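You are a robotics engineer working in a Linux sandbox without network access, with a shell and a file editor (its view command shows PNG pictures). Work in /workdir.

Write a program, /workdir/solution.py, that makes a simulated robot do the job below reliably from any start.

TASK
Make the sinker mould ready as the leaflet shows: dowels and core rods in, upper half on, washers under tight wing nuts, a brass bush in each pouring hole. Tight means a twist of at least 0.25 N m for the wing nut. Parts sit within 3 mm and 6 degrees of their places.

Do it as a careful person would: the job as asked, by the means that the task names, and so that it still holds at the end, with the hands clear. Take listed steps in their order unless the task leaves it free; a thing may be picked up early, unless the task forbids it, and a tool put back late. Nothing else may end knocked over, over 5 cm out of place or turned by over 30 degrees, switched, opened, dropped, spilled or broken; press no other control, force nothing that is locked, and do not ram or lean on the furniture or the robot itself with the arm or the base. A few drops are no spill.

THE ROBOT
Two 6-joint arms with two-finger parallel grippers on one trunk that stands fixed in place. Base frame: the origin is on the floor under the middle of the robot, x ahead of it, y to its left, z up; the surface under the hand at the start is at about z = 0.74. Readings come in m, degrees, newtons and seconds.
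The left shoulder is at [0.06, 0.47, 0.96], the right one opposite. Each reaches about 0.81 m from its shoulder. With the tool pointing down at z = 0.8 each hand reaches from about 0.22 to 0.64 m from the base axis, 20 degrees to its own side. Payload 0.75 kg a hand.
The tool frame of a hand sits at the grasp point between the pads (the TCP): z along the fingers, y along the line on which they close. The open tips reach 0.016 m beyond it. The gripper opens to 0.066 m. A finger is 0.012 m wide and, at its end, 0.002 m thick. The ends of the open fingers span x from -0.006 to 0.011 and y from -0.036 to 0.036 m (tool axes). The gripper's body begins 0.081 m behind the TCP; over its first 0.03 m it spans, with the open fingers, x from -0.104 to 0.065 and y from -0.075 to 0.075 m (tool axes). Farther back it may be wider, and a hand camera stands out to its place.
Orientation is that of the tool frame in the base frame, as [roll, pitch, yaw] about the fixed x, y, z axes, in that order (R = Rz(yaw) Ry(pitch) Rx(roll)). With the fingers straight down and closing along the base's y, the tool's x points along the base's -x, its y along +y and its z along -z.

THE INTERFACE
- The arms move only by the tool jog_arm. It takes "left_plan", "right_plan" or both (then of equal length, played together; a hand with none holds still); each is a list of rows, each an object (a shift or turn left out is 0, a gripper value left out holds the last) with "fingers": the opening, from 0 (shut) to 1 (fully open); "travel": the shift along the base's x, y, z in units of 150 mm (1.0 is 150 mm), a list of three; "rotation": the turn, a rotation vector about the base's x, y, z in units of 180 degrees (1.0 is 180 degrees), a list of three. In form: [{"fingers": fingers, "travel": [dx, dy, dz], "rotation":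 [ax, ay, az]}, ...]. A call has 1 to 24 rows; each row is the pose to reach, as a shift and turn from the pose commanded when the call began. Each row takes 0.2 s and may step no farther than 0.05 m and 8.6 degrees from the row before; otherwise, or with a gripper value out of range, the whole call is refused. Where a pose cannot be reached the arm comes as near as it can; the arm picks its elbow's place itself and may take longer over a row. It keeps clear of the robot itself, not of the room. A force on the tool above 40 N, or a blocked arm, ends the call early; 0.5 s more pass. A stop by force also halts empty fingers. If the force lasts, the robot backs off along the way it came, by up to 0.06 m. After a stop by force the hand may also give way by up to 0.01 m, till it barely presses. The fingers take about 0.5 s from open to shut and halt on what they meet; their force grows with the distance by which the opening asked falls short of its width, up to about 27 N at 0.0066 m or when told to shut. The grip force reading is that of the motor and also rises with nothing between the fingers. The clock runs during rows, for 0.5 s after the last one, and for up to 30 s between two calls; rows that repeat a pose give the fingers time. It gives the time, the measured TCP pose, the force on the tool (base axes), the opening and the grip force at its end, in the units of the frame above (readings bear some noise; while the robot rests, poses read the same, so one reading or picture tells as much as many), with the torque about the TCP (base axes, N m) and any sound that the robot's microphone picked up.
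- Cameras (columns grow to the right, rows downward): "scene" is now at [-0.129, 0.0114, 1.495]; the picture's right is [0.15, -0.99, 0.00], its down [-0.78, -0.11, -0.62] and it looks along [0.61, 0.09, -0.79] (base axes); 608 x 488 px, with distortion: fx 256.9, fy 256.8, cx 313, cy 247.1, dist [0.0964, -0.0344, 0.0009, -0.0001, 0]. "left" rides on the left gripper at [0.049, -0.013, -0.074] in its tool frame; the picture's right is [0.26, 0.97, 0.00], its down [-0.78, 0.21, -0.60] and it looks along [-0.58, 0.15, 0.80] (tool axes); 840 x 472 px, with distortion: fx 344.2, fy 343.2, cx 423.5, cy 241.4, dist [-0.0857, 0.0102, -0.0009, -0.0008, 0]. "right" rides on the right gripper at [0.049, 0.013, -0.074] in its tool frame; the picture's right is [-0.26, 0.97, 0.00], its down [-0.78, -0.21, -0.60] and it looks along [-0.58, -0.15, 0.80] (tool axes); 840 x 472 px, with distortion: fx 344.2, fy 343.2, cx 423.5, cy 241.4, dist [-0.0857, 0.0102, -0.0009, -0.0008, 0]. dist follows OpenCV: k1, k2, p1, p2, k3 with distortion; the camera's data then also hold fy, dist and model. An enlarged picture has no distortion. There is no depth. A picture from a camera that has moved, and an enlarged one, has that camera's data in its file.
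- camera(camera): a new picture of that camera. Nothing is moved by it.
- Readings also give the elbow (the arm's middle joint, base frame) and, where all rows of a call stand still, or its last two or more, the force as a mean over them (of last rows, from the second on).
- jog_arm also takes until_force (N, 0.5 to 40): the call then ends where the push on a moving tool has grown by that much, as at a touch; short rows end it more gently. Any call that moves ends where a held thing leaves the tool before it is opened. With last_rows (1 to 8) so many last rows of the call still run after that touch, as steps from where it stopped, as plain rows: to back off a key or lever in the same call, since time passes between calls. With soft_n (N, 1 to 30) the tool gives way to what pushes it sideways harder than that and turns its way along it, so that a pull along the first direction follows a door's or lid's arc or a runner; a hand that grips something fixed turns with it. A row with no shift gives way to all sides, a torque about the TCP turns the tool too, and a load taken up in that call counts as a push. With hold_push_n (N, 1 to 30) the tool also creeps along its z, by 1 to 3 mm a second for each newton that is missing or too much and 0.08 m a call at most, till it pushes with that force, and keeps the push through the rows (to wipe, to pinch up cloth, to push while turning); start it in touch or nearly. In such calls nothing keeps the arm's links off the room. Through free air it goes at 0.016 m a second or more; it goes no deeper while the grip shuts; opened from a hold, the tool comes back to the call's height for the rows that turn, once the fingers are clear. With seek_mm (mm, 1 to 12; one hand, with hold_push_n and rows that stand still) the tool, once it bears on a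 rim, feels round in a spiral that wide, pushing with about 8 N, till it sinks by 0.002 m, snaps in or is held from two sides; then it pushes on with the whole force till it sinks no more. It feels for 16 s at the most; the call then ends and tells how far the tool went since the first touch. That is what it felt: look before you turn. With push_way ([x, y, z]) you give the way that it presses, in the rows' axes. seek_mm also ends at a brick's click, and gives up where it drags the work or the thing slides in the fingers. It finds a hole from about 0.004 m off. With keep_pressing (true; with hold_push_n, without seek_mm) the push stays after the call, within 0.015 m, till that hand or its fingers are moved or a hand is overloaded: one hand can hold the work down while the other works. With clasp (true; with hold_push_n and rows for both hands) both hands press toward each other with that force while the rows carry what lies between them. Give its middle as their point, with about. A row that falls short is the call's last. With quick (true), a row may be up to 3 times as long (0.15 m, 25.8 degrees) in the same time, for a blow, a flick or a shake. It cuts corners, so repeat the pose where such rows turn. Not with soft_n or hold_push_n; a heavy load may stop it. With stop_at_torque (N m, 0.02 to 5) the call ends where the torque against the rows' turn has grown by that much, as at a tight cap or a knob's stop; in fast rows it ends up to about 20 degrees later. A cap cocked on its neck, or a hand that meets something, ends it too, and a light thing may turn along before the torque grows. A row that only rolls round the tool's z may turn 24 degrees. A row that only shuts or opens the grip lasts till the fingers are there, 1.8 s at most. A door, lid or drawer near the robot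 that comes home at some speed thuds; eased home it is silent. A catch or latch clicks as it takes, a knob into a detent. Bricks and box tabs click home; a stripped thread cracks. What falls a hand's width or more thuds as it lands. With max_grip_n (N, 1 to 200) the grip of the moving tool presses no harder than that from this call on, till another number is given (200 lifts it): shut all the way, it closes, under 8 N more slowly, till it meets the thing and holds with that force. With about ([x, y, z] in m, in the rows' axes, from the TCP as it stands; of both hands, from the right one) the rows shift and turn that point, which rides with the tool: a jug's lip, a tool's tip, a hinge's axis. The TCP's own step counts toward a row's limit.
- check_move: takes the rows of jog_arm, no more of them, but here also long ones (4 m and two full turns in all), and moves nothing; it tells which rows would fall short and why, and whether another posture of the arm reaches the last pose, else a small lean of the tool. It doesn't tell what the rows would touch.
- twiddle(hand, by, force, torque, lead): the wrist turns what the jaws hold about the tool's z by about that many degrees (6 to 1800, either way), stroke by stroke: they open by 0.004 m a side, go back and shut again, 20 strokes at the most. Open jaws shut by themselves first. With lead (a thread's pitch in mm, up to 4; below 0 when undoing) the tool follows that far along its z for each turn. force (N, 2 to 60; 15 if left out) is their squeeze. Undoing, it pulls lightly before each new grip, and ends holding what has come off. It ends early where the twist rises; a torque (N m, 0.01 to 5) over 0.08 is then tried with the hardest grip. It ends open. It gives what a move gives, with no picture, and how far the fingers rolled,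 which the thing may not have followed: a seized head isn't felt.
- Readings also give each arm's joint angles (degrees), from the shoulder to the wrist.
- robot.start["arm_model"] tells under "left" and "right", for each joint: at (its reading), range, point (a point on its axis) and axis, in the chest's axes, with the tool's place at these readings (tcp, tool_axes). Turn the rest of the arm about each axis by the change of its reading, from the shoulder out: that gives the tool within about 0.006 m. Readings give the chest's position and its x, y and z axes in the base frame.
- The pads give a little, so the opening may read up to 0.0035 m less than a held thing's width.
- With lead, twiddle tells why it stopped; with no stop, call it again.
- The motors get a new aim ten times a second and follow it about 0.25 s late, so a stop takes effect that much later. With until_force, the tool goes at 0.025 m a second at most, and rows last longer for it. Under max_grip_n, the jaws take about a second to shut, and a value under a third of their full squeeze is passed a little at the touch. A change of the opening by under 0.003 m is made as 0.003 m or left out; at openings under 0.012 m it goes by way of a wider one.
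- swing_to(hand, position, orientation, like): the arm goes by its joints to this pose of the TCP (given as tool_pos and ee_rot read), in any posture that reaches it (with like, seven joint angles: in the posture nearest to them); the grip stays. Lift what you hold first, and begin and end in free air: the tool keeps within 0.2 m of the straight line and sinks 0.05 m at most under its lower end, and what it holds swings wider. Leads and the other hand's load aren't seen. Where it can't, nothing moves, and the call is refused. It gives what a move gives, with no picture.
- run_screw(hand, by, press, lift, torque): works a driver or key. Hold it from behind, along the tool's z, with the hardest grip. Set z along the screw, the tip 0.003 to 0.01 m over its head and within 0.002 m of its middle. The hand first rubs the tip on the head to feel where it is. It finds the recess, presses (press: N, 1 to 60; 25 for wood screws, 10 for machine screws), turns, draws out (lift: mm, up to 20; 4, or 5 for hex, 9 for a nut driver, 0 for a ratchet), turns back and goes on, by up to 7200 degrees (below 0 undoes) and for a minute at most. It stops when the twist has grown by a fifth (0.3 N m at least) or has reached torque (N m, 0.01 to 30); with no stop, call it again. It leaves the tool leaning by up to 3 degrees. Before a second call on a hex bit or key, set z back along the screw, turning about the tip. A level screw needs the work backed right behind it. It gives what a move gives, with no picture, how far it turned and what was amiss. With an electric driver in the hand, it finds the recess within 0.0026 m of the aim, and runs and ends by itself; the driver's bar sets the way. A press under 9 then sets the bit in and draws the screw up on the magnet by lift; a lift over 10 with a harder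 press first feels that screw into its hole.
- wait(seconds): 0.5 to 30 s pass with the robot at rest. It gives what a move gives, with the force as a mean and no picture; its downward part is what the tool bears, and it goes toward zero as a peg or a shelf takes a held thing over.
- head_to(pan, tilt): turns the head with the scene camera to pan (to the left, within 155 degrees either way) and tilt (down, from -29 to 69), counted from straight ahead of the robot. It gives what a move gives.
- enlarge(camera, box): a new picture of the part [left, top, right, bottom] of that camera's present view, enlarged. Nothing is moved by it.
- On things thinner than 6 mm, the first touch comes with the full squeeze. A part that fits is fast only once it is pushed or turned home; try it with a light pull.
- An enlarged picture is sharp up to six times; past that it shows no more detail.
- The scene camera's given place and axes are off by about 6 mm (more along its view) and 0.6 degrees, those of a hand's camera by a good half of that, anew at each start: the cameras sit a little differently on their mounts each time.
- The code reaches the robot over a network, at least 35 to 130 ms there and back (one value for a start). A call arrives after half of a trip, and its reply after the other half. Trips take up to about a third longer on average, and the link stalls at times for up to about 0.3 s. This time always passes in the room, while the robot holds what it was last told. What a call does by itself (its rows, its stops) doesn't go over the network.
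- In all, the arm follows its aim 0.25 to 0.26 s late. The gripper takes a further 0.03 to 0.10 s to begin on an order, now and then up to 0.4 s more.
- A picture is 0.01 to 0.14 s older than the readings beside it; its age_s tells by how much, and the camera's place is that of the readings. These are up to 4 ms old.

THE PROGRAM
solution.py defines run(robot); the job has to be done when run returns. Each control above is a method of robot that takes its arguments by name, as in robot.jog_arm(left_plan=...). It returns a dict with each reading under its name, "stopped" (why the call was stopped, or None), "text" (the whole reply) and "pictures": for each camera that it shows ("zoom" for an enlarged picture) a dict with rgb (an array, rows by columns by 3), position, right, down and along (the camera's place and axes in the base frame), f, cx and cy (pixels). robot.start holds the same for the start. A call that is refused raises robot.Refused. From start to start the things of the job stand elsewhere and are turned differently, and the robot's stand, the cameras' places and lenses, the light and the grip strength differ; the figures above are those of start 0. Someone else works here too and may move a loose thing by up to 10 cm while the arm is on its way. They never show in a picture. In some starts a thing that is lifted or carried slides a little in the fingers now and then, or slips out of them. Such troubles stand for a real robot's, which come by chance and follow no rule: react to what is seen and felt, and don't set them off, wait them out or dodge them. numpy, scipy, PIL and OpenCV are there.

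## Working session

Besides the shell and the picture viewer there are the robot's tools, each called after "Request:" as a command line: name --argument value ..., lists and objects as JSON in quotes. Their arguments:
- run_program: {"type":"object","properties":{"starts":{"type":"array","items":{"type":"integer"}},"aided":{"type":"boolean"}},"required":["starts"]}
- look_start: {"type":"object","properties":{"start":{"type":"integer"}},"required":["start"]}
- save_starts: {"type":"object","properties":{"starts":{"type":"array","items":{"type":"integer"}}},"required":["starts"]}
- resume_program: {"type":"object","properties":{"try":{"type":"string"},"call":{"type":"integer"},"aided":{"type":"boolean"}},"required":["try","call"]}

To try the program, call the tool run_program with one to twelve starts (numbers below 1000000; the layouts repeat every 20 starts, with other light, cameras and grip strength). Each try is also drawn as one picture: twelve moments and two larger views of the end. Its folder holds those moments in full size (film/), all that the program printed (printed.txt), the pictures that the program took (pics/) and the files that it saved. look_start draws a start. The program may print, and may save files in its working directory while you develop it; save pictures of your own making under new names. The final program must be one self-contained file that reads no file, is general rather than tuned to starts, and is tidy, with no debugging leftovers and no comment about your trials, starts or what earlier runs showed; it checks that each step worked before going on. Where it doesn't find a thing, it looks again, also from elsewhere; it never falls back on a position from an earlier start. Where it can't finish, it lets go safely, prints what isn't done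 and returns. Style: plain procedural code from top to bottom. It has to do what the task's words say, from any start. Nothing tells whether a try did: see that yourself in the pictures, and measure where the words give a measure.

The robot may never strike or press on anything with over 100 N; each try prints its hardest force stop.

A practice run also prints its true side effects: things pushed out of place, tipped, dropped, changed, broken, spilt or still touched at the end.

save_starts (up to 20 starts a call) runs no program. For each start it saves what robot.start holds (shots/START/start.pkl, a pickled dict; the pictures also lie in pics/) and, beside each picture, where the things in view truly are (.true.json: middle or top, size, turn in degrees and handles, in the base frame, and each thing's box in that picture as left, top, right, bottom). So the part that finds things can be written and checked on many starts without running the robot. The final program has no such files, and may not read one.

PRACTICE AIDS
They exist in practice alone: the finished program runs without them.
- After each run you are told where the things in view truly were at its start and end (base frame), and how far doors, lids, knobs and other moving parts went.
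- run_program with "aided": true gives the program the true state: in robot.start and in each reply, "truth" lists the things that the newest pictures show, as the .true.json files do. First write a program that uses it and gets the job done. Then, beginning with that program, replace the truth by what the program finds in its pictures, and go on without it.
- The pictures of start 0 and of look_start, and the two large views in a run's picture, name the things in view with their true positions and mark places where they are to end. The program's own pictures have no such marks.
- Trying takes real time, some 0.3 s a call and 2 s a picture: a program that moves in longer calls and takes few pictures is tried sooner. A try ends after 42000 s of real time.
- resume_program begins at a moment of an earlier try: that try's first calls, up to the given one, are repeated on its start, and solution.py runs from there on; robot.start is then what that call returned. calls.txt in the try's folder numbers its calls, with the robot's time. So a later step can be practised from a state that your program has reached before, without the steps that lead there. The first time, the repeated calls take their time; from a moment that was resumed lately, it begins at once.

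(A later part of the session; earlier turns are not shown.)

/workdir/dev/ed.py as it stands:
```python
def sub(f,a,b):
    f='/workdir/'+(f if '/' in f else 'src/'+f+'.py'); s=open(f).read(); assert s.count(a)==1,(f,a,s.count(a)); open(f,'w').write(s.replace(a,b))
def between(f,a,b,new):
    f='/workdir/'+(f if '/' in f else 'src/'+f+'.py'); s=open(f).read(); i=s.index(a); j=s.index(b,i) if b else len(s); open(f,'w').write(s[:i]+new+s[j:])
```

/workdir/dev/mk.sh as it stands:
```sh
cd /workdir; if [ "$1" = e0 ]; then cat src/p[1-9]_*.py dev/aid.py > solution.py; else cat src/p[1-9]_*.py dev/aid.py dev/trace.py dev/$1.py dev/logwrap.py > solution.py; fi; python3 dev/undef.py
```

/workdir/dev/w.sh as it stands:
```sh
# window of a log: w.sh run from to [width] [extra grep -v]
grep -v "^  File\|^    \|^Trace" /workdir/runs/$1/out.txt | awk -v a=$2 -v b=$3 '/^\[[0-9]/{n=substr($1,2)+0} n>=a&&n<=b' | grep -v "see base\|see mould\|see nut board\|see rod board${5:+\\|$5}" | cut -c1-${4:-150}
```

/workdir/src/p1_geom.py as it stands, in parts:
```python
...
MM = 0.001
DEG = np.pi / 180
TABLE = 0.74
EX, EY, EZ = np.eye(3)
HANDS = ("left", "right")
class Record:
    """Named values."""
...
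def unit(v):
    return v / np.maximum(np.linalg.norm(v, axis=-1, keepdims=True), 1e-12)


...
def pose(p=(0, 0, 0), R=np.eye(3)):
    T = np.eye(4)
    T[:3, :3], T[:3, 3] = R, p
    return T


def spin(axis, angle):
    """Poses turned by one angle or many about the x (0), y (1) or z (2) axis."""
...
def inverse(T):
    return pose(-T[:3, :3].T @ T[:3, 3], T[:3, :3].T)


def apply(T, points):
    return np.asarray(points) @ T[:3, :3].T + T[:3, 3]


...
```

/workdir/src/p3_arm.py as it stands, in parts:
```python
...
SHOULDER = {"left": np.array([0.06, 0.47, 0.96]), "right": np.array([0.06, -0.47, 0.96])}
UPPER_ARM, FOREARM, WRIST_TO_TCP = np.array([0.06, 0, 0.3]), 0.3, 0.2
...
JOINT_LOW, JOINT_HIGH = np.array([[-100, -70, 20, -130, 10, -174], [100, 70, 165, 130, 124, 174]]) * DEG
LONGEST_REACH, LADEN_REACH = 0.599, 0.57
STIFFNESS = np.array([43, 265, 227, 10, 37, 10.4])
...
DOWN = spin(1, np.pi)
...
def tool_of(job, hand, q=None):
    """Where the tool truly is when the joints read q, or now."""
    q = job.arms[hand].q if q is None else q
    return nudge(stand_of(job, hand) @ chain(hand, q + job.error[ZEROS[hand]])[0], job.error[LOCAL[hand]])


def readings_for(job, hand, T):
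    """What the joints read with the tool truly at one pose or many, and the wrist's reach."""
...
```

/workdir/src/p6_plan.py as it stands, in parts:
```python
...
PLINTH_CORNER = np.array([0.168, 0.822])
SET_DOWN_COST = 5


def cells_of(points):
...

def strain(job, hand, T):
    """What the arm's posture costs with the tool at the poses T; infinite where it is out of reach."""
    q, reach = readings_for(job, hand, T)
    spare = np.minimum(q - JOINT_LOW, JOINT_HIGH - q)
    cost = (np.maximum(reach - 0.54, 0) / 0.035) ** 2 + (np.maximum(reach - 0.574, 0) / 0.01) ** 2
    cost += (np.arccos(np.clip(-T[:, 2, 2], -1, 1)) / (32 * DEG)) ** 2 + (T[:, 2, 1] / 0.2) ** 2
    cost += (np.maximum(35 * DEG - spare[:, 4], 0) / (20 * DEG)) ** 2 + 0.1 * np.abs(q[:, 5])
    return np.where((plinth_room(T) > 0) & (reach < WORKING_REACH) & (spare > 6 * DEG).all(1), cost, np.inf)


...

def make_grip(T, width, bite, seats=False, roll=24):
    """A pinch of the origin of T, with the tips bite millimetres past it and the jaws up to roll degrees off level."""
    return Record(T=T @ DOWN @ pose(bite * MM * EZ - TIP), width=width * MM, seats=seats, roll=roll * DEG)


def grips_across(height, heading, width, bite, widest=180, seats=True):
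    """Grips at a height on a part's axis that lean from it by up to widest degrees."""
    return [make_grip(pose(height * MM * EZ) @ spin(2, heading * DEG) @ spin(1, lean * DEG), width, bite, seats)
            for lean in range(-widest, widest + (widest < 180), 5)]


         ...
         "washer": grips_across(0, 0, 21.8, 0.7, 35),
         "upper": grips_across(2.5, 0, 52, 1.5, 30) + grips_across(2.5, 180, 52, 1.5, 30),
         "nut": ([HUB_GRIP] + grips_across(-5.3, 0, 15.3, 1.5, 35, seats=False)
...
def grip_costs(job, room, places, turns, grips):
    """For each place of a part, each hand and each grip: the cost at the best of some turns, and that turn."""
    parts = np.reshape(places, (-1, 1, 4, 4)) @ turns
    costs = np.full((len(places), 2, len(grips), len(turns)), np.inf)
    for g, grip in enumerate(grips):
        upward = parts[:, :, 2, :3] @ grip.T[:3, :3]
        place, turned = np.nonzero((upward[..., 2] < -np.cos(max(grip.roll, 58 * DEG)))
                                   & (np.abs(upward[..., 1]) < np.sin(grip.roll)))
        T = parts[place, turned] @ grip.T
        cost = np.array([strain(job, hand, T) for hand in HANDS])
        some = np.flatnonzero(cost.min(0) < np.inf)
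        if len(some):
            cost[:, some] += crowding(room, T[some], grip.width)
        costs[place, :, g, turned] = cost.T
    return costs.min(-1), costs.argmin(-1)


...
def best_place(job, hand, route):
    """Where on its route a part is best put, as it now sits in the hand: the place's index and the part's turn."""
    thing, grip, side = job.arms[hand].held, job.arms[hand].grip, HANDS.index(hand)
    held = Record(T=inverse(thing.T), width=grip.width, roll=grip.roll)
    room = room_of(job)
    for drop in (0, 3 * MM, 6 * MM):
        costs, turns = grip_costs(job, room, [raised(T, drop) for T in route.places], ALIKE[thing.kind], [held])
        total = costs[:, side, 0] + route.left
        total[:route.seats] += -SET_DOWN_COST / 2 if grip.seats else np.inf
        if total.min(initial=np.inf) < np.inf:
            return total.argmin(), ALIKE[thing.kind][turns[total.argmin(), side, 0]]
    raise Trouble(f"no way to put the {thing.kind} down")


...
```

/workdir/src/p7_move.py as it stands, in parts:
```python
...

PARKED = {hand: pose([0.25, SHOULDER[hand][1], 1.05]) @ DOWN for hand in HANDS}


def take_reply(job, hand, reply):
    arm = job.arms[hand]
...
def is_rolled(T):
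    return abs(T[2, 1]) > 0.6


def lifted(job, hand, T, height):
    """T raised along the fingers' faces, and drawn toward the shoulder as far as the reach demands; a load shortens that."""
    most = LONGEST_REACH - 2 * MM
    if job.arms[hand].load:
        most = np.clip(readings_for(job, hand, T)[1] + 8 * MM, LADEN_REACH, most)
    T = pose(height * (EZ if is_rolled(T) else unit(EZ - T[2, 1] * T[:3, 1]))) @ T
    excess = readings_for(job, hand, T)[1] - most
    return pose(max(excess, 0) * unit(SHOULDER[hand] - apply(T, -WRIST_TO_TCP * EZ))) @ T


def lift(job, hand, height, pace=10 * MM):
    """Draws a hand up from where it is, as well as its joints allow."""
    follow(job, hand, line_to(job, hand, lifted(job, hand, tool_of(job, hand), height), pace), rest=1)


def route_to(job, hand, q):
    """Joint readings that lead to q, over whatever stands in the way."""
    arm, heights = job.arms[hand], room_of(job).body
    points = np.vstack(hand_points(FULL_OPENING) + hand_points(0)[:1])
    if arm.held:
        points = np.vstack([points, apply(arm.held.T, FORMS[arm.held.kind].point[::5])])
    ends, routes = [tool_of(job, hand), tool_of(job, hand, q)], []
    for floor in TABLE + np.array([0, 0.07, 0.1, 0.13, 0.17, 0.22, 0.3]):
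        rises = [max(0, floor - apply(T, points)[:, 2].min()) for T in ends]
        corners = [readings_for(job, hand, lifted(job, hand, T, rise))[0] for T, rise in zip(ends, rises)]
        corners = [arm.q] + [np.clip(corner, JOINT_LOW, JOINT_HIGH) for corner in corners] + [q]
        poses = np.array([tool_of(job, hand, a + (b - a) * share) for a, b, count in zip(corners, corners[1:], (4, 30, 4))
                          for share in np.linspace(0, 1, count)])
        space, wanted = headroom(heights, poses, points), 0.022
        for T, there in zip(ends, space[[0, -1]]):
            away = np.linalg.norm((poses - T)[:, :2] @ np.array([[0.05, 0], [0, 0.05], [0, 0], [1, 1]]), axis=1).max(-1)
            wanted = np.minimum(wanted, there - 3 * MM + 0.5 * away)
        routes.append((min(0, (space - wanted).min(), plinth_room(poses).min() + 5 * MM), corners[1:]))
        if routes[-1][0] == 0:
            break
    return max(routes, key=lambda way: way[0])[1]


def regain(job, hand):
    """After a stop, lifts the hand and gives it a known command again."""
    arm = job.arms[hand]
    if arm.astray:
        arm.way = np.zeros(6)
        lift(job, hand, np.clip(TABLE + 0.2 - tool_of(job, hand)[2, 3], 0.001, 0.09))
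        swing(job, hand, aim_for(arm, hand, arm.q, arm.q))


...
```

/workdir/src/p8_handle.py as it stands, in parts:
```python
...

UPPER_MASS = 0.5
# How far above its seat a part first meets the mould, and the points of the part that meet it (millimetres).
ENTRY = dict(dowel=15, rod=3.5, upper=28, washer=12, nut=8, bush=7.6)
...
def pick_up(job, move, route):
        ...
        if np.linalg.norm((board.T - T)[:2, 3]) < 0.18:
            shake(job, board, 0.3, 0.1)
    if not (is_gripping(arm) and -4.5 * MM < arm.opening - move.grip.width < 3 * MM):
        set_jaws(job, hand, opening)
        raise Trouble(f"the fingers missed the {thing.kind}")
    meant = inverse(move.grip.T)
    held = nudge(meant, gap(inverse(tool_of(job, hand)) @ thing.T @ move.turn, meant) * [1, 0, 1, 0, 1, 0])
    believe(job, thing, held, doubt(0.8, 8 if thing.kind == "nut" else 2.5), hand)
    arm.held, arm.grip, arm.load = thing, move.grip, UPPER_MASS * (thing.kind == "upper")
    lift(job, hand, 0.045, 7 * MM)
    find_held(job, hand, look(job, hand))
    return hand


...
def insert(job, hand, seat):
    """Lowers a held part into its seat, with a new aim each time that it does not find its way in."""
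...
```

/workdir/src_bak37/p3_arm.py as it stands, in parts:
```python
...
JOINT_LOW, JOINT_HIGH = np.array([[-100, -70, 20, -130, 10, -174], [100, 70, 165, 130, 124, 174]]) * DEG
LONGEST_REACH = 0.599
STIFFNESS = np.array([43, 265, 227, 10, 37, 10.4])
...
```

```bash
cd /workdir; cat > /tmp/e.py <<'E'
import sys; sys.path.insert(0,'dev')
from ed import *
sub('p3_arm','LONGEST_REACH, LADEN_REACH = 0.599, 0.57','LONGEST_REACH = 0.599')
between('p7_move','def lifted(','def lift(','''def lifted(job, hand, T, height, most=LONGEST_REACH - 2 * MM):
    """T raised along the fingers' faces, and drawn toward the shoulder as far as it would reach beyond most."""
    T = pose(height * (EZ if is_rolled(T) else unit(EZ - T[2, 1] * T[:3, 1]))) @ T
    excess = readings_for(job, hand, T)[1] - most
    return pose(max(excess, 0) * unit(SHOULDER[hand] - apply(T, -WRIST_TO_TCP * EZ))) @ T


''')
sub('p7_move','''    ends, routes = [tool_of(job, hand), tool_of(job, hand, q)], []
''','''    ends, routes = [tool_of(job, hand), tool_of(job, hand, q)], []
    most = LADEN_REACH if arm.load else LONGEST_REACH - 2 * MM
''')
sub('p7_move','lifted(job, hand, T, rise))[0]','lifted(job, hand, T, rise, most))[0]')
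sub('p7_move','np.clip(TABLE + 0.2 - tool_of','np.clip(TABLE + (0.12 if arm.load else 0.2) - tool_of')
sub('p7_move','''@ DOWN for hand in HANDS}
''','''@ DOWN for hand in HANDS}
# A load is carried with the arm well bent: in a stretched arm the joints' friction reads as a great force.
LADEN_REACH = 0.555
''')
sub('p8_handle','''UPPER_MASS = 0.5
''','')
sub('p8_handle','UPPER_MASS * (thing.kind == "upper")','move.grip.load')
sub('p6_plan','''SET_DOWN_COST = 5
''','''SET_DOWN_COST = 5
UPPER_MASS = 0.5
''')
sub('p6_plan','def strain(job, hand, T):','def strain(job, hand, T, load=0):')
sub('p6_plan','''    cost = (np.maximum(reach - 0.54, 0) / 0.035) ** 2 + (np.maximum(reach - 0.574, 0) / 0.01) ** 2
''','''    stretch = reach + 0.024 * load
    cost = (np.maximum(stretch - 0.54, 0) / 0.035) ** 2 + (np.maximum(stretch - 0.574, 0) / 0.01) ** 2
''')
sub('p6_plan','def make_grip(T, width, bite, seats=False, roll=24):','def make_grip(T, width, bite, seats=False, roll=24, load=0):')
sub('p6_plan','seats=seats, roll=roll * DEG)','seats=seats, roll=roll * DEG, load=load)')
sub('p6_plan','widest=180, seats=True):','widest=180, seats=True, load=0):')
sub('p6_plan','spin(1, lean * DEG), width, bite, seats)','spin(1, lean * DEG), width, bite, seats, load=load)')
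sub('p6_plan','grips_across(2.5, 0, 52, 1.5, 30) + grips_across(2.5, 180, 52, 1.5, 30),','[grip for heading in (0, 180) for grip in grips_across(2.5, heading, 52, 1.5, 30, load=UPPER_MASS)],')
sub('p6_plan','cost = np.array([strain(job, hand, T) for hand in HANDS])\n        some','cost = np.array([strain(job, hand, T, grip.load) for hand in HANDS])\n        some')
sub('p6_plan','held = Record(T=inverse(thing.T), width=grip.width, roll=grip.roll)','held = Record(**{**vars(grip), "T": inverse(thing.T)})')
E
python3 /tmp/e.py; cat dev/ed.py; sed -n '/^def lifted/,/^def go/p' src/p7_move.py
```

```text
def sub(f,a,b):
    f='/workdir/'+(f if '/' in f else 'src/'+f+'.py'); s=open(f).read(); assert s.count(a)==1,(f,a,s.count(a)); open(f,'w').write(s.replace(a,b))
def between(f,a,b,new):
    f='/workdir/'+(f if '/' in f else 'src/'+f+'.py'); s=open(f).read(); i=s.index(a); j=s.index(b,i) if b else len(s); open(f,'w').write(s[:i]+new+s[j:])
def lifted(job, hand, T, height, most=LONGEST_REACH - 2 * MM):
    """T raised along the fingers' faces, and drawn toward the shoulder as far as it would reach beyond most."""
    T = pose(height * (EZ if is_rolled(T) else unit(EZ - T[2, 1] * T[:3, 1]))) @ T
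    excess = readings_for(job, hand, T)[1] - most
    return pose(max(excess, 0) * unit(SHOULDER[hand] - apply(T, -WRIST_TO_TCP * EZ))) @ T


def lift(job, hand, height, pace=10 * MM):
    """Draws a hand up from where it is, as well as its joints allow."""
    follow(job, hand, line_to(job, hand, lifted(job, hand, tool_of(job, hand), height), pace), rest=1)


def route_to(job, hand, q):
    """Joint readings that lead to q, over whatever stands in the way."""
    arm, heights = job.arms[hand], room_of(job).body
    points = np.vstack(hand_points(FULL_OPENING) + hand_points(0)[:1])
    if arm.held:
        points = np.vstack([points, apply(arm.held.T, FORMS[arm.held.kind].point[::5])])
    ends, routes = [tool_of(job, hand), tool_of(job, hand, q)], []
    most = LADEN_REACH if arm.load else LONGEST_REACH - 2 * MM
    for floor in TABLE + np.array([0, 0.07, 0.1, 0.13, 0.17, 0.22, 0.3]):
        rises = [max(0, floor - apply(T, points)[:, 2].min()) for T in ends]
        corners = [readings_for(job, hand, lifted(job, hand, T, rise, most))[0] for T, rise in zip(ends, rises)]
        corners = [arm.q] + [np.clip(corner, JOINT_LOW, JOINT_HIGH) for corner in corners] + [q]
        poses = np.array([tool_of(job, hand, a + (b - a) * share) for a, b, count in zip(corners, corners[1:], (4, 30, 4))
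                          for share in np.linspace(0, 1, count)])
        space, wanted = headroom(heights, poses, points), 0.022
        for T, there in zip(ends, space[[0, -1]]):
            away = np.linalg.norm((poses - T)[:, :2] @ np.array([[0.05, 0], [0, 0.05], [0, 0], [1, 1]]), axis=1).max(-1)
            wanted = np.minimum(wanted, there - 3 * MM + 0.5 * away)
        routes.append((min(0, (space - wanted).min(), plinth_room(poses).min() + 5 * MM), corners[1:]))
        if routes[-1][0] == 0:
            break
    return max(routes, key=lambda way: way[0])[1]


def regain(job, hand):
    """After a stop, lifts the hand and gives it a known command again."""
    arm = job.arms[hand]
    if arm.astray:
        arm.way = np.zeros(6)
        lift(job, hand, np.clip(TABLE + (0.12 if arm.load else 0.2) - tool_of(job, hand)[2, 3], 0.001, 0.09))
        swing(job, hand, aim_for(arm, hand, arm.q, arm.q))


def go(job, hand, q, opening=None):
```

```bash
cd /workdir; bash dev/w.sh 041_start129 655 800 190 misfit
```

```text
[659]   see nut held 0.71 w159 [0.0, -0.0, -0.1, -0.1, 0.0, 0.1] tilt 1
[669] !NOT CAUGHT [-0.4, 0.1, 4.8] [-3.7  6.2  7.8] [ -7.1   7.2 -12.5]
!! the left arm stopped: stopped in row 5 (left hand): the held thing left the tool; the commanded pose is now the measured one
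[670] CLEAR
[685] discover scene ['nut#13']
[685] SURVEY doubts []
[687] inspect nut#13 True [278.1, 151.4, 798.0] [0.2, -0.7, -0.3] tilt 179
[690]   see nut  NOT SEEN [0.0, 0.0, 0.0, 0.0, 0.0, 0.0] tilt 90
!! the nut is not where it was
[690] CLEAR
[704] SURVEY doubts []
[708] discover right ['nut#14']
[708] !inspect nut#14 False [310.5, -233.4, 748.6] None 
[711]   see nut  NOT SEEN [0.0, 0.0, 0.0, 0.0, 0.0, 0.0] tilt 179
[712]   jaws 0.0 -> 0.0 N 17.1
!! the left arm stopped: stopped (left hand): the force on the tool passed its limit at 40 N (the readings are from after the stop); the commanded pose is now the measured one
[715] CLEAR
[716]   jaws 9.3 -> 8.9 N 0.0
[730] discover scene ['nut#14']
[730] SURVEY doubts []
[730] PICK nut#13 [281.6, 149.3, 798.5] up [-0.01, -0.04, 1.0] left grip 0 cost 8.6/2.5
[732]   see nut  0.71 w190 [-0.4, -0.2, 0.0, 0.7, -0.2, -2.0] tilt 2
[734]   see nut  0.69 w189 [0.1, -0.3, 1.8, -0.2, -0.9, -0.4] tilt 1
[735]   jaws 25.3 -> 24.8 N 0.0
[740]   jaws 0.0 -> 15.2 N 21.7
!! the left arm stopped: stopped in row 8 (left hand): the held thing left the tool; the commanded pose is now the measured one
[741] CLEAR
!FORGET
[755] discover scene ['nut#13', ('nut#14', [310.7, -234.0, 747.9]), ('bush#15', [496.0, 374.6, 763.2]), ('bush#16', [521.3, 476.6, 763.8]), ('bush#17', [348.6, 275.9, 763.8]), ('bush#18', [4
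[755] SURVEY doubts []
[776] CALIBRATED [] [-0.2  0.1 -0.   2.4  1.6  3.3] [-0.2 -0.   0.   1.  -0.8 -2.2]
[780] discover right ['nut#13', 'nut#14']
[780] !inspect nut#14 False [312.5, -234.0, 747.9] None 
[783] discover left ['nut#13', 'nut#14']
[783] inspect bush#17 True [349.6, 275.9, 763.7] [-1.0, -0.7, 1.1] err[-9.4, 3.2, 1.8] tilt 1/0
[785] discover left ['nut#13', ('nut#14', [587.9, 302.4, 748.1])]
[785] inspect bush#18 True [419.8, 422.0, 763.7] [-4.0, -3.3, 5.3] err[-10.2, 3.7, 1.0] tilt 1/0
[787] discover left ['nut#13']
[787] inspect bush#19 True [462.8, 438.5, 762.3] [-1.6, -1.4, 2.0] err[-10.8, 4.1, 1.3] tilt 1/0
[789] discover left ['nut#13']
[789] inspect bush#16 True [521.7, 476.6, 763.7] [-0.4, -0.4, 0.4] err[-10.8, 5.3, 1.0] tilt 1/0
[791] discover left ['nut#13']
[791] inspect bush#15 True [496.4, 374.5, 763.1] [-3.1, -2.0, 3.4] err[-9.7, 4.4, 1.4] tilt 1/0
[796] discover left ['nut#13', 'nut#14']
[796] !inspect nut#14 False [588.0, 302.2, 748.2] None 
```

```bash
cd /workdir; bash dev/mk.sh e0; cd dev; (timeout 500 python3 mock.py 26 2>&1 | cut -c1-500 > /tmp/m1 & timeout 500 python3 mock.py 33 2>&1 | cut -c1-500 > /tmp/m2; wait); cat /tmp/m1 /tmp/m2; cd ..; bash dev/mk.sh e6
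```

```text
The mould is ready.
26 [420.  28.] 45 cpu 69 sim 601 D D dr36(0/0) dr44(1/5) rl52(0/1) rl52(0/1) rl21(0/1) rl52(1/1) rl52(1/2) ur3(5/7) wr7(0/1) wr6(1/7) wl6(0/1) nr0(0/1) nr21(0/32) nl0(0/1) bl35(0/0) bl35(0/0) bl35(0/0) bl47(4/7) bl56(0/10) bl27(2/4)
The mould is ready.
33 [353.  -6.] -92 cpu 72 sim 623 D D D D dr36(0/0) dr41(1/2) rl18(0/0) rl18(0/0) rl17(0/0) rl16(0/1) rl57(2/4) ur17(0/0) wr7(0/1) wr11(1/4) nr23(0/31) nr0(0/0) nr20(0/32) nl0(0/0) bl34(0/0) bl34(0/0) bl33(0/0) bl25(3/7) bl63(2/14) bl27(2/5)
```

Request:
run_program --starts '[141,146,152,153,148,150,149,142,144,145,156,157]' --aided true

```text
start 141: the program ran to its end; ended at 1795 s after 1266 calls; force stops 0; side effects: none; picture: runs/042_start141/film.png
truly, at the start (base frame, m): sinker mould base middle [0.5, 0.012, 0.77], turned -12.0 degrees; core rod middle [0.503, 0.426, 0.758], turned -115.0 degrees; brass sprue bush middle [0.575, 0.472, 0.751], turned 2.0 degrees; core rod middle [0.676, 0.424, 0.751], turned -55.0 degrees; brass sprue bush middle [0.478, 0.357, 0.763], turned 145.0 degrees; core rod middle [0.494, 0.315, 0.758], turned -90.0 degrees; brass sprue bush middle [0.605, 0.315, 0.765], turned -90.0 degrees; core rod middle [0.494, 0.269, 0.758], turned -90.0 degrees; brass sprue bush middle [0.408, 0.445, 0.751], turned -88.0 degrees; core rod middle [0.423, 0.209, 0.746], turned -5.0 degrees; brass sprue bush middle [0.585, 0.163, 0.751], turned -179.0 degrees; upper mould half middle [0.561, -0.241, 0.76], turned -80.0 degrees; steel dowel middle [0.678, -0.318, 0.755], turned 129.0 degrees; thick washer middle [0.418, -0.174, 0.761], turned -80.0 degrees; steel dowel middle [0.461, -0.227, 0.767], turned -68.0 degrees; thick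 washer middle [0.428, -0.233, 0.761], turned -80.0 degrees
truly, at the end (base frame, m): sinker mould base middle [0.451, 0.041, 0.77], turned 62.0 degrees; core rod middle [0.448, 0.043, 0.772], turned 62.0 degrees; brass sprue bush middle [0.404, -0.01, 0.791], turned -129.0 degrees; core rod middle [0.431, 0.013, 0.772], turned 62.0 degrees; brass sprue bush middle [0.452, 0.079, 0.791], turned 118.0 degrees; core rod middle [0.464, 0.073, 0.772], turned 61.0 degrees; brass sprue bush middle [0.42, 0.019, 0.791], turned -128.0 degrees; core rod middle [0.48, 0.103, 0.772], turned 61.0 degrees; brass sprue bush middle [0.467, 0.11, 0.791], turned 72.0 degrees; core rod middle [0.415, -0.017, 0.772], turned 62.0 degrees; brass sprue bush middle [0.435, 0.05, 0.791], turned -146.0 degrees; upper mould half middle [0.436, 0.05, 0.78], turned 62.0 degrees; steel dowel middle [0.464, 0.135, 0.772], turned -96.0 degrees; thick washer middle [0.486, 0.142, 0.79], turned -132.0 degrees; steel dowel middle [0.38, -0.022, 0.772], turned 4.0 degrees; thick washer middle [0.385, -0.044, 0.79], turned -50.0 degrees

start 146: the program ran to its end; ended at 1476 s after 1050 calls; force stops 0; side effects: none; picture: runs/042_start146/film.png
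truly, at the start (base frame, m): sinker mould base middle [0.483, 0.085, 0.77], turned 17.0 degrees; core rod middle [0.513, 0.533, 0.75], turned -16.0 degrees; brass sprue bush middle [0.531, 0.451, 0.763], turned 167.0 degrees; core rod middle [0.444, 0.411, 0.758], turned -90.0 degrees; brass sprue bush middle [0.515, 0.271, 0.763], turned 27.0 degrees; core rod middle [0.444, 0.365, 0.758], turned -90.0 degrees; brass sprue bush middle [0.555, 0.365, 0.765], turned -90.0 degrees; core rod middle [0.444, 0.319, 0.758], turned -90.0 degrees; brass sprue bush middle [0.616, 0.483, 0.751], turned -79.0 degrees; core rod middle [0.388, 0.259, 0.764], turned -53.0 degrees; brass sprue bush middle [0.352, 0.454, 0.751], turned 83.0 degrees; upper mould half middle [0.555, -0.225, 0.76], turned -90.0 degrees; steel dowel middle [0.366, -0.281, 0.755], turned -79.0 degrees; thick washer middle [0.425, -0.135, 0.761], turned -90.0 degrees; steel dowel middle [0.422, -0.329, 0.767], turned -3.0 degrees; thick washer middle [0.425, -0.195, 0.761], turned -90.0 degrees
truly, at the end (base frame, m): sinker mould base middle [0.42, 0.028, 0.77], turned 47.0 degrees; core rod middle [0.418, 0.031, 0.772], turned 48.0 degrees; brass sprue bush middle [0.453, 0.092, 0.791], turned -168.0 degrees; core rod middle [0.371, -0.019, 0.772], turned 47.0 degrees; brass sprue bush middle [0.383, 0.017, 0.791], turned -7.0 degrees; core rod middle [0.394, 0.006, 0.772], turned 47.0 degrees; brass sprue bush middle [0.43, 0.067, 0.791], turned -122.0 degrees; core rod middle [0.462, 0.082, 0.772], turned 47.0 degrees; brass sprue bush middle [0.36, -0.008, 0.791], turned 175.0 degrees; core rod middle [0.439, 0.056, 0.772], turned 47.0 degrees; brass sprue bush middle [0.406, 0.041, 0.791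], turned 120.0 degrees; upper mould half middle [0.407, 0.041, 0.78], turned 47.0 degrees; steel dowel middle [0.456, 0.116, 0.772], turned 170.0 degrees; thick washer middle [0.479, 0.118, 0.79], turned -157.0 degrees; steel dowel middle [0.335, -0.014, 0.772], turned 74.0 degrees; thick washer middle [0.334, -0.037, 0.79], turned -75.0 degrees

start 152: the program ran to its end; ended at 1506 s after 1089 calls; force stops 0; side effects: none; picture: runs/042_start152/film.png
truly, at the start (base frame, m): sinker mould base middle [0.449, -0.074, 0.77], turned -10.0 degrees; core rod middle [0.455, 0.39, 0.758], turned -37.0 degrees; brass sprue bush middle [0.562, 0.138, 0.763], turned -175.0 degrees; core rod middle [0.355, 0.382, 0.746], turned 152.0 degrees; brass sprue bush middle [0.63, 0.365, 0.751], turned -89.0 degrees; core rod middle [0.444, 0.265, 0.758], turned -90.0 degrees; brass sprue bush middle [0.555, 0.265, 0.765], turned -90.0 degrees; core rod middle [0.444, 0.219, 0.758], turned -90.0 degrees; brass sprue bush middle [0.423, 0.302, 0.763], turned 148.0 degrees; core rod middle [0.444, 0.173, 0.758], turned -90.0 degrees; brass sprue bush middle [0.529, 0.175, 0.763], turned -172.0 degrees; upper mould half middle [0.561, -0.326, 0.76], turned -90.0 degrees; steel dowel middle [0.416, -0.408, 0.767], turned -28.0 degrees; thick washer middle [0.431, -0.235, 0.761], turned -90.0 degrees; steel dowel middle [0.366, -0.346, 0.755], turned -84.0 degrees; thick washer middle [0.431, -0.295, 0.761], turned -90.0 degrees
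truly, at the end (base frame, m): sinker mould base middle [0.353, -0.004, 0.77], turned 80.0 degrees; core rod middle [0.35, -0.003, 0.772], turned 80.0 degrees; brass sprue bush middle [0.325, -0.068, 0.791], turned 155.0 degrees; core rod middle [0.337, -0.07, 0.772], turned 80.0 degrees; brass sprue bush middle [0.331, -0.035, 0.791], turned -110.0 degrees; core rod middle [0.342, -0.037, 0.772], turned 80.0 degrees; brass sprue bush middle [0.348, 0.067, 0.791], turned -140.0 degrees; core rod middle [0.361, 0.064, 0.772], turned 81.0 degrees; brass sprue bush middle [0.342, 0.033, 0.791], turned 118.0 degrees; core rod middle [0.354, 0.03, 0.772], turned 81.0 degrees; brass sprue bush middle [0.336, -0.001, 0.791], turned 147.0 degrees; upper mould half middle [0.336, -0.001, 0.78], turned 81.0 degrees; steel dowel middle [0.306, -0.086, 0.772], turned 81.0 degrees; thick washer middle [0.353, 0.104, 0.79], turned 140.0 degrees; steel dowel middle [0.336, 0.089, 0.772], turned 124.0 degrees; thick washer middle [0.317, -0.106, 0.79], turned -59.0 degrees

start 153: the program ran to its end; ended at 1456 s after 1039 calls; force stops 0; side effects: none; picture: runs/042_start153/film.png
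truly, at the start (base frame, m): sinker mould base middle [0.488, -0.03, 0.77], turned -35.0 degrees; core rod middle [0.45, 0.36, 0.758], turned -88.0 degrees; brass sprue bush middle [0.482, 0.444, 0.751], turned -21.0 degrees; core rod middle [0.452, 0.314, 0.758], turned -88.0 degrees; brass sprue bush middle [0.633, 0.394, 0.751], turned 91.0 degrees; core rod middle [0.453, 0.268, 0.758], turned -88.0 degrees; brass sprue bush middle [0.564, 0.272, 0.765], turned -88.0 degrees; core rod middle [0.455, 0.222, 0.758], turned -88.0 degrees; brass sprue bush middle [0.565, 0.226, 0.765], turned -88.0 degrees; core rod middle [0.418, 0.177, 0.758], turned -65.0 degrees; brass sprue bush middle [0.523, 0.193, 0.763], turned 168.0 degrees; upper mould half middle [0.555, -0.325, 0.76], turned -90.0 degrees; steel dowel middle [0.474, -0.421, 0.767], turned -73.0 degrees; thick washer middle [0.425, -0.235, 0.761], turned -90.0 degrees; steel dowel middle [0.355, -0.39, 0.755], turned -4.0 degrees; thick washer middle [0.425, -0.295, 0.761], turned -90.0 degrees
truly, at the end (base frame, m): sinker mould base middle [0.342, -0.014, 0.77], turned -92.0 degrees; core rod middle [0.343, -0.082, 0.772], turned -93.0 degrees; brass sprue bush middle [0.359, -0.048, 0.791], turned 156.0 degrees; core rod middle [0.349, 0.054, 0.772], turned -92.0 degrees; brass sprue bush middle [0.357, -0.082, 0.791], turned -56.0 degrees; core rod middle [0.348, 0.02, 0.772], turned -92.0 degrees; brass sprue bush middle [0.362, 0.021, 0.791], turned -122.0 degrees; core rod middle [0.347, -0.014, 0.772], turned -93.0 degrees; brass sprue bush middle [0.361, -0.014, 0.791], turned -122.0 degrees; core rod middle [0.345, -0.048, 0.772], turned -93.0 degrees; brass sprue bush middle [0.364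, 0.054, 0.791], turned 105.0 degrees; upper mould half middle [0.361, -0.014, 0.78], turned -93.0 degrees; steel dowel middle [0.371, -0.104, 0.772], turned -36.0 degrees; thick washer middle [0.365, 0.092, 0.79], turned -173.0 degrees; steel dowel middle [0.379, 0.074, 0.772], turned -122.0 degrees; thick washer middle [0.356, -0.12, 0.79], turned -62.0 degrees

start 148: the program ran to its end; ended at 1280 s after 912 calls; force stops 0; side effects: none; picture: runs/042_start148/film.png
truly, at the start (base frame, m): sinker mould base middle [0.384, -0.027, 0.77], turned -130.0 degrees; core rod middle [0.394, 0.357, 0.758], turned -90.0 degrees; brass sprue bush middle [0.317, 0.318, 0.751], turned 134.0 degrees; core rod middle [0.394, 0.311, 0.758], turned -90.0 degrees; brass sprue bush middle [0.505, 0.311, 0.765], turned -90.0 degrees; core rod middle [0.394, 0.265, 0.758], turned -90.0 degrees; brass sprue bush middle [0.505, 0.265, 0.765], turned -90.0 degrees; core rod middle [0.394, 0.219, 0.758], turned -90.0 degrees; brass sprue bush middle [0.469, 0.215, 0.763], turned 93.0 degrees; core rod middle [0.449, 0.419, 0.751], turned 48.0 degrees; brass sprue bush middle [0.466, 0.306, 0.763], turned 82.0 degrees; upper mould half middle [0.505, -0.325, 0.76], turned -90.0 degrees; steel dowel middle [0.405, -0.42, 0.767], turned 70.0 degrees; thick washer middle [0.375, -0.235, 0.761], turned -90.0 degrees; steel dowel middle [0.303, -0.311, 0.755], turned -137.0 degrees; thick washer middle [0.375, -0.295, 0.761], turned -90.0 degrees
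truly, at the end (base frame, m): sinker mould base middle [0.347, -0.012, 0.77], turned -118.0 degrees; core rod middle [0.319, -0.074, 0.772], turned -118.0 degrees; brass sprue bush middle [0.331, -0.081, 0.791], turned -103.0 degrees; core rod middle [0.366, 0.016, 0.772], turned -117.0 degrees; brass sprue bush middle [0.379, 0.01, 0.791], turned -129.0 degrees; core rod middle [0.352, -0.015, 0.772], turned -117.0 degrees; brass sprue bush middle [0.363, -0.021, 0.791], turned -158.0 degrees; core rod middle [0.382, 0.046, 0.772], turned -117.0 degrees; brass sprue bush middle [0.347, -0.051, 0.791], turned -137.0 degrees; core rod middle [0.335, -0.044, 0.772], turned -117.0 degrees; brass sprue bush middle [0.395, 0.039, 0.791], turned -16.0 degrees; upper mould half middle [0.363, -0.02, 0.78], turned -118.0 degrees; steel dowel middle [0.334, -0.106, 0.772], turned 91.0 degrees; thick washer middle [0.313, -0.114, 0.79], turned -79.0 degrees; steel dowel middle [0.418, 0.051, 0.772], turned 133.0 degrees; thick washer middle [0.412, 0.073, 0.79], turned -176.0 degrees

start 150: the program ran to its end; ended at 1489 s after 1056 calls; force stops 0; side effects: none; picture: runs/042_start150/film.png
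truly, at the start (base frame, m): sinker mould base middle [0.442, -0.041, 0.77], turned 161.0 degrees; core rod middle [0.478, 0.313, 0.758], turned -72.0 degrees; brass sprue bush middle [0.563, 0.426, 0.751], turned 180.0 degrees; core rod middle [0.597, 0.357, 0.758], turned 176.0 degrees; brass sprue bush middle [0.474, 0.426, 0.751], turned -180.0 degrees; core rod middle [0.444, 0.265, 0.758], turned -90.0 degrees; brass sprue bush middle [0.555, 0.265, 0.765], turned -90.0 degrees; core rod middle [0.444, 0.219, 0.758], turned -90.0 degrees; brass sprue bush middle [0.555, 0.219, 0.765], turned -90.0 degrees; core rod middle [0.415, 0.146, 0.758], turned -155.0 degrees; brass sprue bush middle [0.555, 0.173, 0.765], turned -90.0 degrees; upper mould half middle [0.56, -0.314, 0.76], turned -91.0 degrees; steel dowel middle [0.508, -0.339, 0.767], turned -138.0 degrees; thick washer middle [0.433, -0.22, 0.761], turned -91.0 degrees; steel dowel middle [0.393, -0.378, 0.767], turned -150.0 degrees; thick washer middle [0.431, -0.28, 0.761], turned -91.0 degrees
truly, at the end (base frame, m): sinker mould base middle [0.416, -0.051, 0.77], turned 148.0 degrees; core rod middle [0.413, -0.056, 0.772], turned 148.0 degrees; brass sprue bush middle [0.563, 0.426, 0.751], turned 180.0 degrees; core rod middle [0.384, -0.037, 0.772], turned 147.0 degrees; brass sprue bush middle [0.474, 0.426, 0.751], turned -180.0 degrees; core rod middle [0.442, -0.073, 0.772], turned 147.0 degrees; brass sprue bush middle [0.555, 0.265, 0.765], turned -90.0 degrees; core rod middle [0.47, -0.092, 0.772], turned 147.0 degrees; brass sprue bush middle [0.555, 0.219, 0.765], turned -90.0 degrees; core rod middle [0.355, -0.019, 0.772], turned 147.0 degrees; brass sprue bush middle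 [0.555, 0.173, 0.765], turned -90.0 degrees; upper mould half middle [0.406, -0.065, 0.78], turned 148.0 degrees; steel dowel middle [0.473, -0.126, 0.772], turned -131.0 degrees; thick washer middle [0.496, -0.123, 0.79], turned -113.0 degrees; steel dowel middle [0.323, -0.031, 0.772], turned -72.0 degrees; thick washer middle [0.316, -0.009, 0.79], turned -47.0 degrees

start 149: the program ran to its end; ended at 1471 s after 1163 calls; force stops 0; side effects: none; picture: runs/042_start149/film.png
truly, at the start (base frame, m): sinker mould base middle [0.431, 0.075, 0.77], turned 160.0 degrees; core rod middle [0.356, 0.469, 0.758], turned 117.0 degrees; brass sprue bush middle [0.426, 0.414, 0.768], turned 100.0 degrees; core rod middle [0.437, 0.28, 0.758], turned 91.0 degrees; brass sprue bush middle [0.472, 0.432, 0.763], turned -48.0 degrees; core rod middle [0.393, 0.363, 0.758], turned -88.0 degrees; brass sprue bush middle [0.504, 0.368, 0.765], turned -88.0 degrees; core rod middle [0.395, 0.317, 0.758], turned -88.0 degrees; brass sprue bush middle [0.532, 0.471, 0.763], turned 78.0 degrees; core rod middle [0.449, 0.51, 0.746], turned 3.0 degrees; brass sprue bush middle [0.359, 0.271, 0.763], turned 6.0 degrees; upper mould half middle [0.505, -0.225, 0.76], turned -90.0 degrees; steel dowel middle [0.343, -0.327, 0.767], turned -174.0 degrees; thick washer middle [0.375, -0.135, 0.761], turned -90.0 degrees; steel dowel middle [0.41, -0.291, 0.767], turned 27.0 degrees; thick washer middle [0.375, -0.195, 0.761], turned -90.0 degrees
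truly, at the end (base frame, m): sinker mould base middle [0.391, 0.038, 0.77], turned -140.0 degrees; core rod middle [0.341, -0.009, 0.772], turned -140.0 degrees; brass sprue bush middle [0.426, 0.414, 0.768], turned 100.0 degrees; core rod middle [0.447, 0.077, 0.772], turned -140.0 degrees; brass sprue bush middle [0.472, 0.432, 0.763], turned -48.0 degrees; core rod middle [0.393, 0.035, 0.772], turned -140.0 degrees; brass sprue bush middle [0.504, 0.368, 0.765], turned -88.0 degrees; core rod middle [0.42, 0.056, 0.772], turned -140.0 degrees; brass sprue bush middle [0.532, 0.471, 0.763], turned 78.0 degrees; core rod middle [0.367, 0.013, 0.772], turned -50.0 degrees; brass sprue bush middle [0.359, 0.271, 0.763], turned 6.0 degrees; upper mould half middle [0.403, 0.025, 0.78], turned -140.0 degrees; thick washer middle [0.321, -0.044, 0.79], turned -52.0 degrees; steel dowel middle [0.343, -0.044, 0.772], turned 160.0 degrees; thick washer middle [0.484, 0.092, 0.791], turned -163.0 degrees; wing nut middle [0.575, -0.268, 0.747], turned 56.0 degrees

start 142: the program ran to its end; ended at 1820 s after 1140 calls; force stops 0; side effects: none; picture: runs/042_start142/film.png
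truly, at the start (base frame, m): sinker mould base middle [0.462, 0.137, 0.77], turned 39.0 degrees; core rod middle [0.521, 0.541, 0.758], turned 91.0 degrees; brass sprue bush middle [0.435, 0.594, 0.751], turned -56.0 degrees; core rod middle [0.448, 0.463, 0.758], turned -90.0 degrees; brass sprue bush middle [0.521, 0.498, 0.763], turned -88.0 degrees; core rod middle [0.448, 0.417, 0.758], turned -90.0 degrees; brass sprue bush middle [0.559, 0.418, 0.765], turned -90.0 degrees; core rod middle [0.449, 0.371, 0.758], turned -90.0 degrees; brass sprue bush middle [0.527, 0.331, 0.763], turned 7.0 degrees; core rod middle [0.449, 0.325, 0.758], turned -90.0 degrees; brass sprue bush middle [0.6, 0.542, 0.763], turned -67.0 degrees; upper mould half middle [0.555, -0.175, 0.76], turned -90.0 degrees; steel dowel middle [0.368, -0.205, 0.755], turned -1.0 degrees; thick washer middle [0.425, -0.085, 0.761], turned -90.0 degrees; steel dowel middle [0.492, -0.115, 0.767], turned 84.0 degrees; thick washer middle [0.425, -0.145, 0.761], turned -90.0 degrees
truly, at the end (base frame, m): sinker mould base middle [0.344, 0.096, 0.77], turned 91.0 degrees; core rod middle [0.338, 0.164, 0.772], turned 91.0 degrees; brass sprue bush middle [0.435, 0.594, 0.751], turned -56.0 degrees; core rod middle [0.339, 0.13, 0.772], turned 92.0 degrees; brass sprue bush middle [0.53, 0.42, 0.763], turned -123.0 degrees; core rod middle [0.342, 0.028, 0.772], turned 91.0 degrees; brass sprue bush middle [0.559, 0.418, 0.765], turned -90.0 degrees; core rod middle [0.34, 0.096, 0.772], turned 92.0 degrees; brass sprue bush middle [0.527, 0.331, 0.763], turned 7.0 degrees; core rod middle [0.341, 0.062, 0.772], turned 92.0 degrees; brass sprue bush middle [0.6, 0.542, 0.763], turned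 -67.0 degrees; upper mould half middle [0.327, 0.096, 0.78], turned 91.0 degrees; thick washer middle [0.328, -0.01, 0.79], turned -22.0 degrees; steel dowel middle [0.31, 0.185, 0.772], turned 55.0 degrees; wing nut middle [0.367, -0.268, 0.748], turned -114.0 degrees; wing nut middle [0.334, -0.151, 0.748], turned -151.0 degrees

start 144: the program ran to its end; ended at 1543 s after 1110 calls; force stops 1, the hardest at 40 N; side effects: none; picture: runs/042_start144/film.png
truly, at the start (base frame, m): sinker mould base middle [0.52, -0.041, 0.77], turned 16.0 degrees; core rod middle [0.636, 0.389, 0.758], turned -122.0 degrees; brass sprue bush middle [0.529, 0.424, 0.751], turned 6.0 degrees; core rod middle [0.485, 0.31, 0.758], turned -85.0 degrees; brass sprue bush middle [0.571, 0.315, 0.763], turned 63.0 degrees; core rod middle [0.489, 0.264, 0.758], turned -85.0 degrees; brass sprue bush middle [0.599, 0.274, 0.765], turned -85.0 degrees; core rod middle [0.493, 0.218, 0.758], turned -85.0 degrees; brass sprue bush middle [0.479, 0.423, 0.751], turned -177.0 degrees; core rod middle [0.412, 0.139, 0.746], turned 28.0 degrees; brass sprue bush middle [0.398, 0.395, 0.751], turned 146.0 degrees; upper mould half middle [0.604, -0.338, 0.76], turned -93.0 degrees; steel dowel middle [0.654, -0.393, 0.755], turned -107.0 degrees; thick washer middle [0.479, -0.241, 0.761], turned -93.0 degrees; steel dowel middle [0.431, -0.422, 0.767], turned -80.0 degrees; thick washer middle [0.476, -0.301, 0.761], turned -93.0 degrees
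truly, at the end (base frame, m): sinker mould base middle [0.405, -0.017, 0.77], turned 88.0 degrees; core rod middle [0.397, -0.085, 0.772], turned 87.0 degrees; brass sprue bush middle [0.385, -0.049, 0.791], turned -132.0 degrees; core rod middle [0.399, -0.051, 0.772], turned 87.0 degrees; brass sprue bush middle [0.388, 0.052, 0.791], turned 8.0 degrees; core rod middle [0.402, 0.017, 0.772], turned 88.0 degrees; brass sprue bush middle [0.386, -0.016, 0.791], turned -129.0 degrees; core rod middle [0.401, -0.017, 0.772], turned 87.0 degrees; brass sprue bush middle [0.383, -0.083, 0.791], turned 67.0 degrees; core rod middle [0.404, 0.051, 0.772], turned 88.0 degrees; brass sprue bush middle [0.387, 0.018, 0.791], turned -116.0 degrees; upper mould half middle [0.386, -0.016, 0.78], turned 88.0 degrees; steel dowel middle [0.375, 0.073, 0.772], turned -47.0 degrees; thick washer middle [0.391, 0.091, 0.79], turned 174.0 degrees; steel dowel middle [0.368, -0.104, 0.772], turned 60.0 degrees; thick washer middle [0.382, -0.121, 0.79], turned -65.0 degrees

start 145: the program ran to its end; ended at 1349 s after 995 calls; force stops 0; side effects: none; picture: runs/042_start145/film.png
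truly, at the start (base frame, m): sinker mould base middle [0.567, 0.062, 0.77], turned 97.0 degrees; core rod middle [0.615, 0.532, 0.751], turned 5.0 degrees; brass sprue bush middle [0.605, 0.457, 0.765], turned -90.0 degrees; core rod middle [0.508, 0.419, 0.758], turned -78.0 degrees; brass sprue bush middle [0.404, 0.496, 0.751], turned -103.0 degrees; core rod middle [0.494, 0.365, 0.758], turned -90.0 degrees; brass sprue bush middle [0.605, 0.365, 0.765], turned -90.0 degrees; core rod middle [0.494, 0.319, 0.758], turned -90.0 degrees; brass sprue bush middle [0.605, 0.319, 0.765], turned -90.0 degrees; core rod middle [0.459, 0.25, 0.758], turned -78.0 degrees; brass sprue bush middle [0.566, 0.272, 0.763], turned -109.0 degrees; upper mould half middle [0.601, -0.261, 0.76], turned 97.0 degrees; steel dowel middle [0.409, -0.201, 0.755], turned 84.0 degrees; thick washer middle [0.475, -0.135, 0.761], turned -90.0 degrees; steel dowel middle [0.411, -0.242, 0.755], turned -142.0 degrees; thick washer middle [0.475, -0.195, 0.761], turned -90.0 degrees
truly, at the end (base frame, m): sinker mould base middle [0.394, 0.058, 0.77], turned 88.0 degrees; core rod middle [0.388, -0.01, 0.772], turned 88.0 degrees; brass sprue bush middle [0.376, 0.059, 0.791], turned -174.0 degrees; core rod middle [0.39, 0.092, 0.772], turned 88.0 degrees; brass sprue bush middle [0.374, -0.009, 0.791], turned 68.0 degrees; core rod middle [0.392, 0.126, 0.772], turned 88.0 degrees; brass sprue bush middle [0.375, 0.025, 0.791], turned -130.0 degrees; core rod middle [0.389, 0.058, 0.772], turned 88.0 degrees; brass sprue bush middle [0.379, 0.127, 0.791], turned -146.0 degrees; core rod middle [0.389, 0.024, 0.772], turned 88.0 degrees; brass sprue bush middle [0.377, 0.093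, 0.791], turned -139.0 degrees; upper mould half middle [0.376, 0.059, 0.78], turned 88.0 degrees; thick washer middle [0.379, 0.165, 0.79], turned -64.0 degrees; steel dowel middle [0.359, -0.03, 0.772], turned -44.0 degrees; thick washer middle [0.373, -0.047, 0.79], turned -55.0 degrees; wing nut middle [0.379, 0.165, 0.803], turned 73.0 degrees

start 156: the program ran to its end; ended at 1551 s after 1120 calls; force stops 0; side effects: none; picture: runs/042_start156/film.png
truly, at the start (base frame, m): sinker mould base middle [0.531, 0.017, 0.77], turned -68.0 degrees; core rod middle [0.67, 0.426, 0.746], turned -104.0 degrees; brass sprue bush middle [0.458, 0.407, 0.763], turned 138.0 degrees; core rod middle [0.536, 0.472, 0.746], turned -9.0 degrees; brass sprue bush middle [0.419, 0.346, 0.752], turned 168.0 degrees; core rod middle [0.494, 0.315, 0.758], turned -90.0 degrees; brass sprue bush middle [0.605, 0.315, 0.765], turned -90.0 degrees; core rod middle [0.494, 0.269, 0.758], turned -90.0 degrees; brass sprue bush middle [0.416, 0.242, 0.751], turned 11.0 degrees; core rod middle [0.531, 0.22, 0.758], turned -96.0 degrees; brass sprue bush middle [0.605, 0.223, 0.765], turned -90.0 degrees; upper mould half middle [0.609, -0.284, 0.76], turned -90.0 degrees; steel dowel middle [0.417, -0.293, 0.745], turned 91.0 degrees; thick washer middle [0.479, -0.193, 0.761], turned -90.0 degrees; steel dowel middle [0.471, -0.379, 0.767], turned -124.0 degrees; thick washer middle [0.479, -0.253, 0.761], turned -90.0 degrees
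truly, at the end (base frame, m): sinker mould base middle [0.417, 0.029, 0.77], turned -98.0 degrees; core rod middle [0.412, -0.039, 0.772], turned 172.0 degrees; brass sprue bush middle [0.425, -0.04, 0.791], turned -133.0 degrees; core rod middle [0.417, -0.005, 0.772], turned -8.0 degrees; brass sprue bush middle [0.434, 0.027, 0.791], turned -79.0 degrees; core rod middle [0.431, 0.096, 0.772], turned -98.0 degrees; brass sprue bush middle [0.439, 0.061, 0.791], turned -155.0 degrees; core rod middle [0.427, 0.062, 0.772], turned -98.0 degrees; brass sprue bush middle [0.443, 0.094, 0.791], turned -56.0 degrees; core rod middle [0.42, 0.029, 0.772], turned -98.0 degrees; brass sprue bush middle [0.429, -0.006, 0.791], turned -150.0 degrees; upper mould half middle [0.434, 0.027, 0.78], turned -98.0 degrees; thick washer middle [0.448, 0.132, 0.79], turned -106.0 degrees; steel dowel middle [0.437, -0.063, 0.772], turned -84.0 degrees; thick washer middle [0.42, -0.078, 0.79], turned -61.0 degrees; wing nut middle [0.449, 0.132, 0.803], turned 96.0 degrees

start 157: the program ran to its end; ended at 1401 s after 1006 calls; force stops 0; side effects: none; picture: runs/042_start157/film.png
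truly, at the start (base frame, m): sinker mould base middle [0.453, -0.012, 0.77], turned 147.0 degrees; core rod middle [0.394, 0.407, 0.758], turned -90.0 degrees; brass sprue bush middle [0.301, 0.381, 0.751], turned -88.0 degrees; core rod middle [0.557, 0.457, 0.746], turned -87.0 degrees; brass sprue bush middle [0.369, 0.444, 0.763], turned 136.0 degrees; core rod middle [0.394, 0.315, 0.758], turned -90.0 degrees; brass sprue bush middle [0.505, 0.315, 0.765], turned -90.0 degrees; core rod middle [0.394, 0.269, 0.758], turned -90.0 degrees; brass sprue bush middle [0.471, 0.43, 0.763], turned 160.0 degrees; core rod middle [0.394, 0.223, 0.758], turned -90.0 degrees; brass sprue bush middle [0.42, 0.364, 0.763], turned -106.0 degrees; upper mould half middle [0.505, -0.275, 0.76], turned -90.0 degrees; steel dowel middle [0.417, -0.368, 0.767], turned 51.0 degrees; thick washer middle [0.375, -0.185, 0.761], turned -90.0 degrees; steel dowel middle [0.434, -0.221, 0.767], turned -83.0 degrees; thick washer middle [0.375, -0.245, 0.761], turned -90.0 degrees
truly, at the end (base frame, m): sinker mould base middle [0.295, 0.019, 0.77], turned 89.0 degrees; core rod middle [0.292, 0.087, 0.772], turned 88.0 degrees; brass sprue bush middle [0.277, -0.013, 0.791], turned 166.0 degrees; core rod middle [0.289, -0.049, 0.772], turned 89.0 degrees; brass sprue bush middle [0.276, -0.048, 0.791], turned 78.0 degrees; core rod middle [0.289, -0.015, 0.772], turned 88.0 degrees; brass sprue bush middle [0.278, 0.055, 0.791], turned -132.0 degrees; core rod middle [0.291, 0.053, 0.772], turned 89.0 degrees; brass sprue bush middle [0.277, 0.02, 0.791], turned 99.0 degrees; core rod middle [0.291, 0.019, 0.772], turned 89.0 degrees; brass sprue bush middle [0.28, 0.088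, 0.791], turned -178.0 degrees; upper mould half middle [0.278, 0.02, 0.78], turned 89.0 degrees; steel dowel middle [0.264, 0.109, 0.772], turned -22.0 degrees; thick washer middle [0.275, -0.086, 0.79], turned -51.0 degrees; steel dowel middle [0.26, -0.069, 0.772], turned -6.0 degrees; thick washer middle [0.28, 0.126, 0.79], turned -162.0 degrees
```

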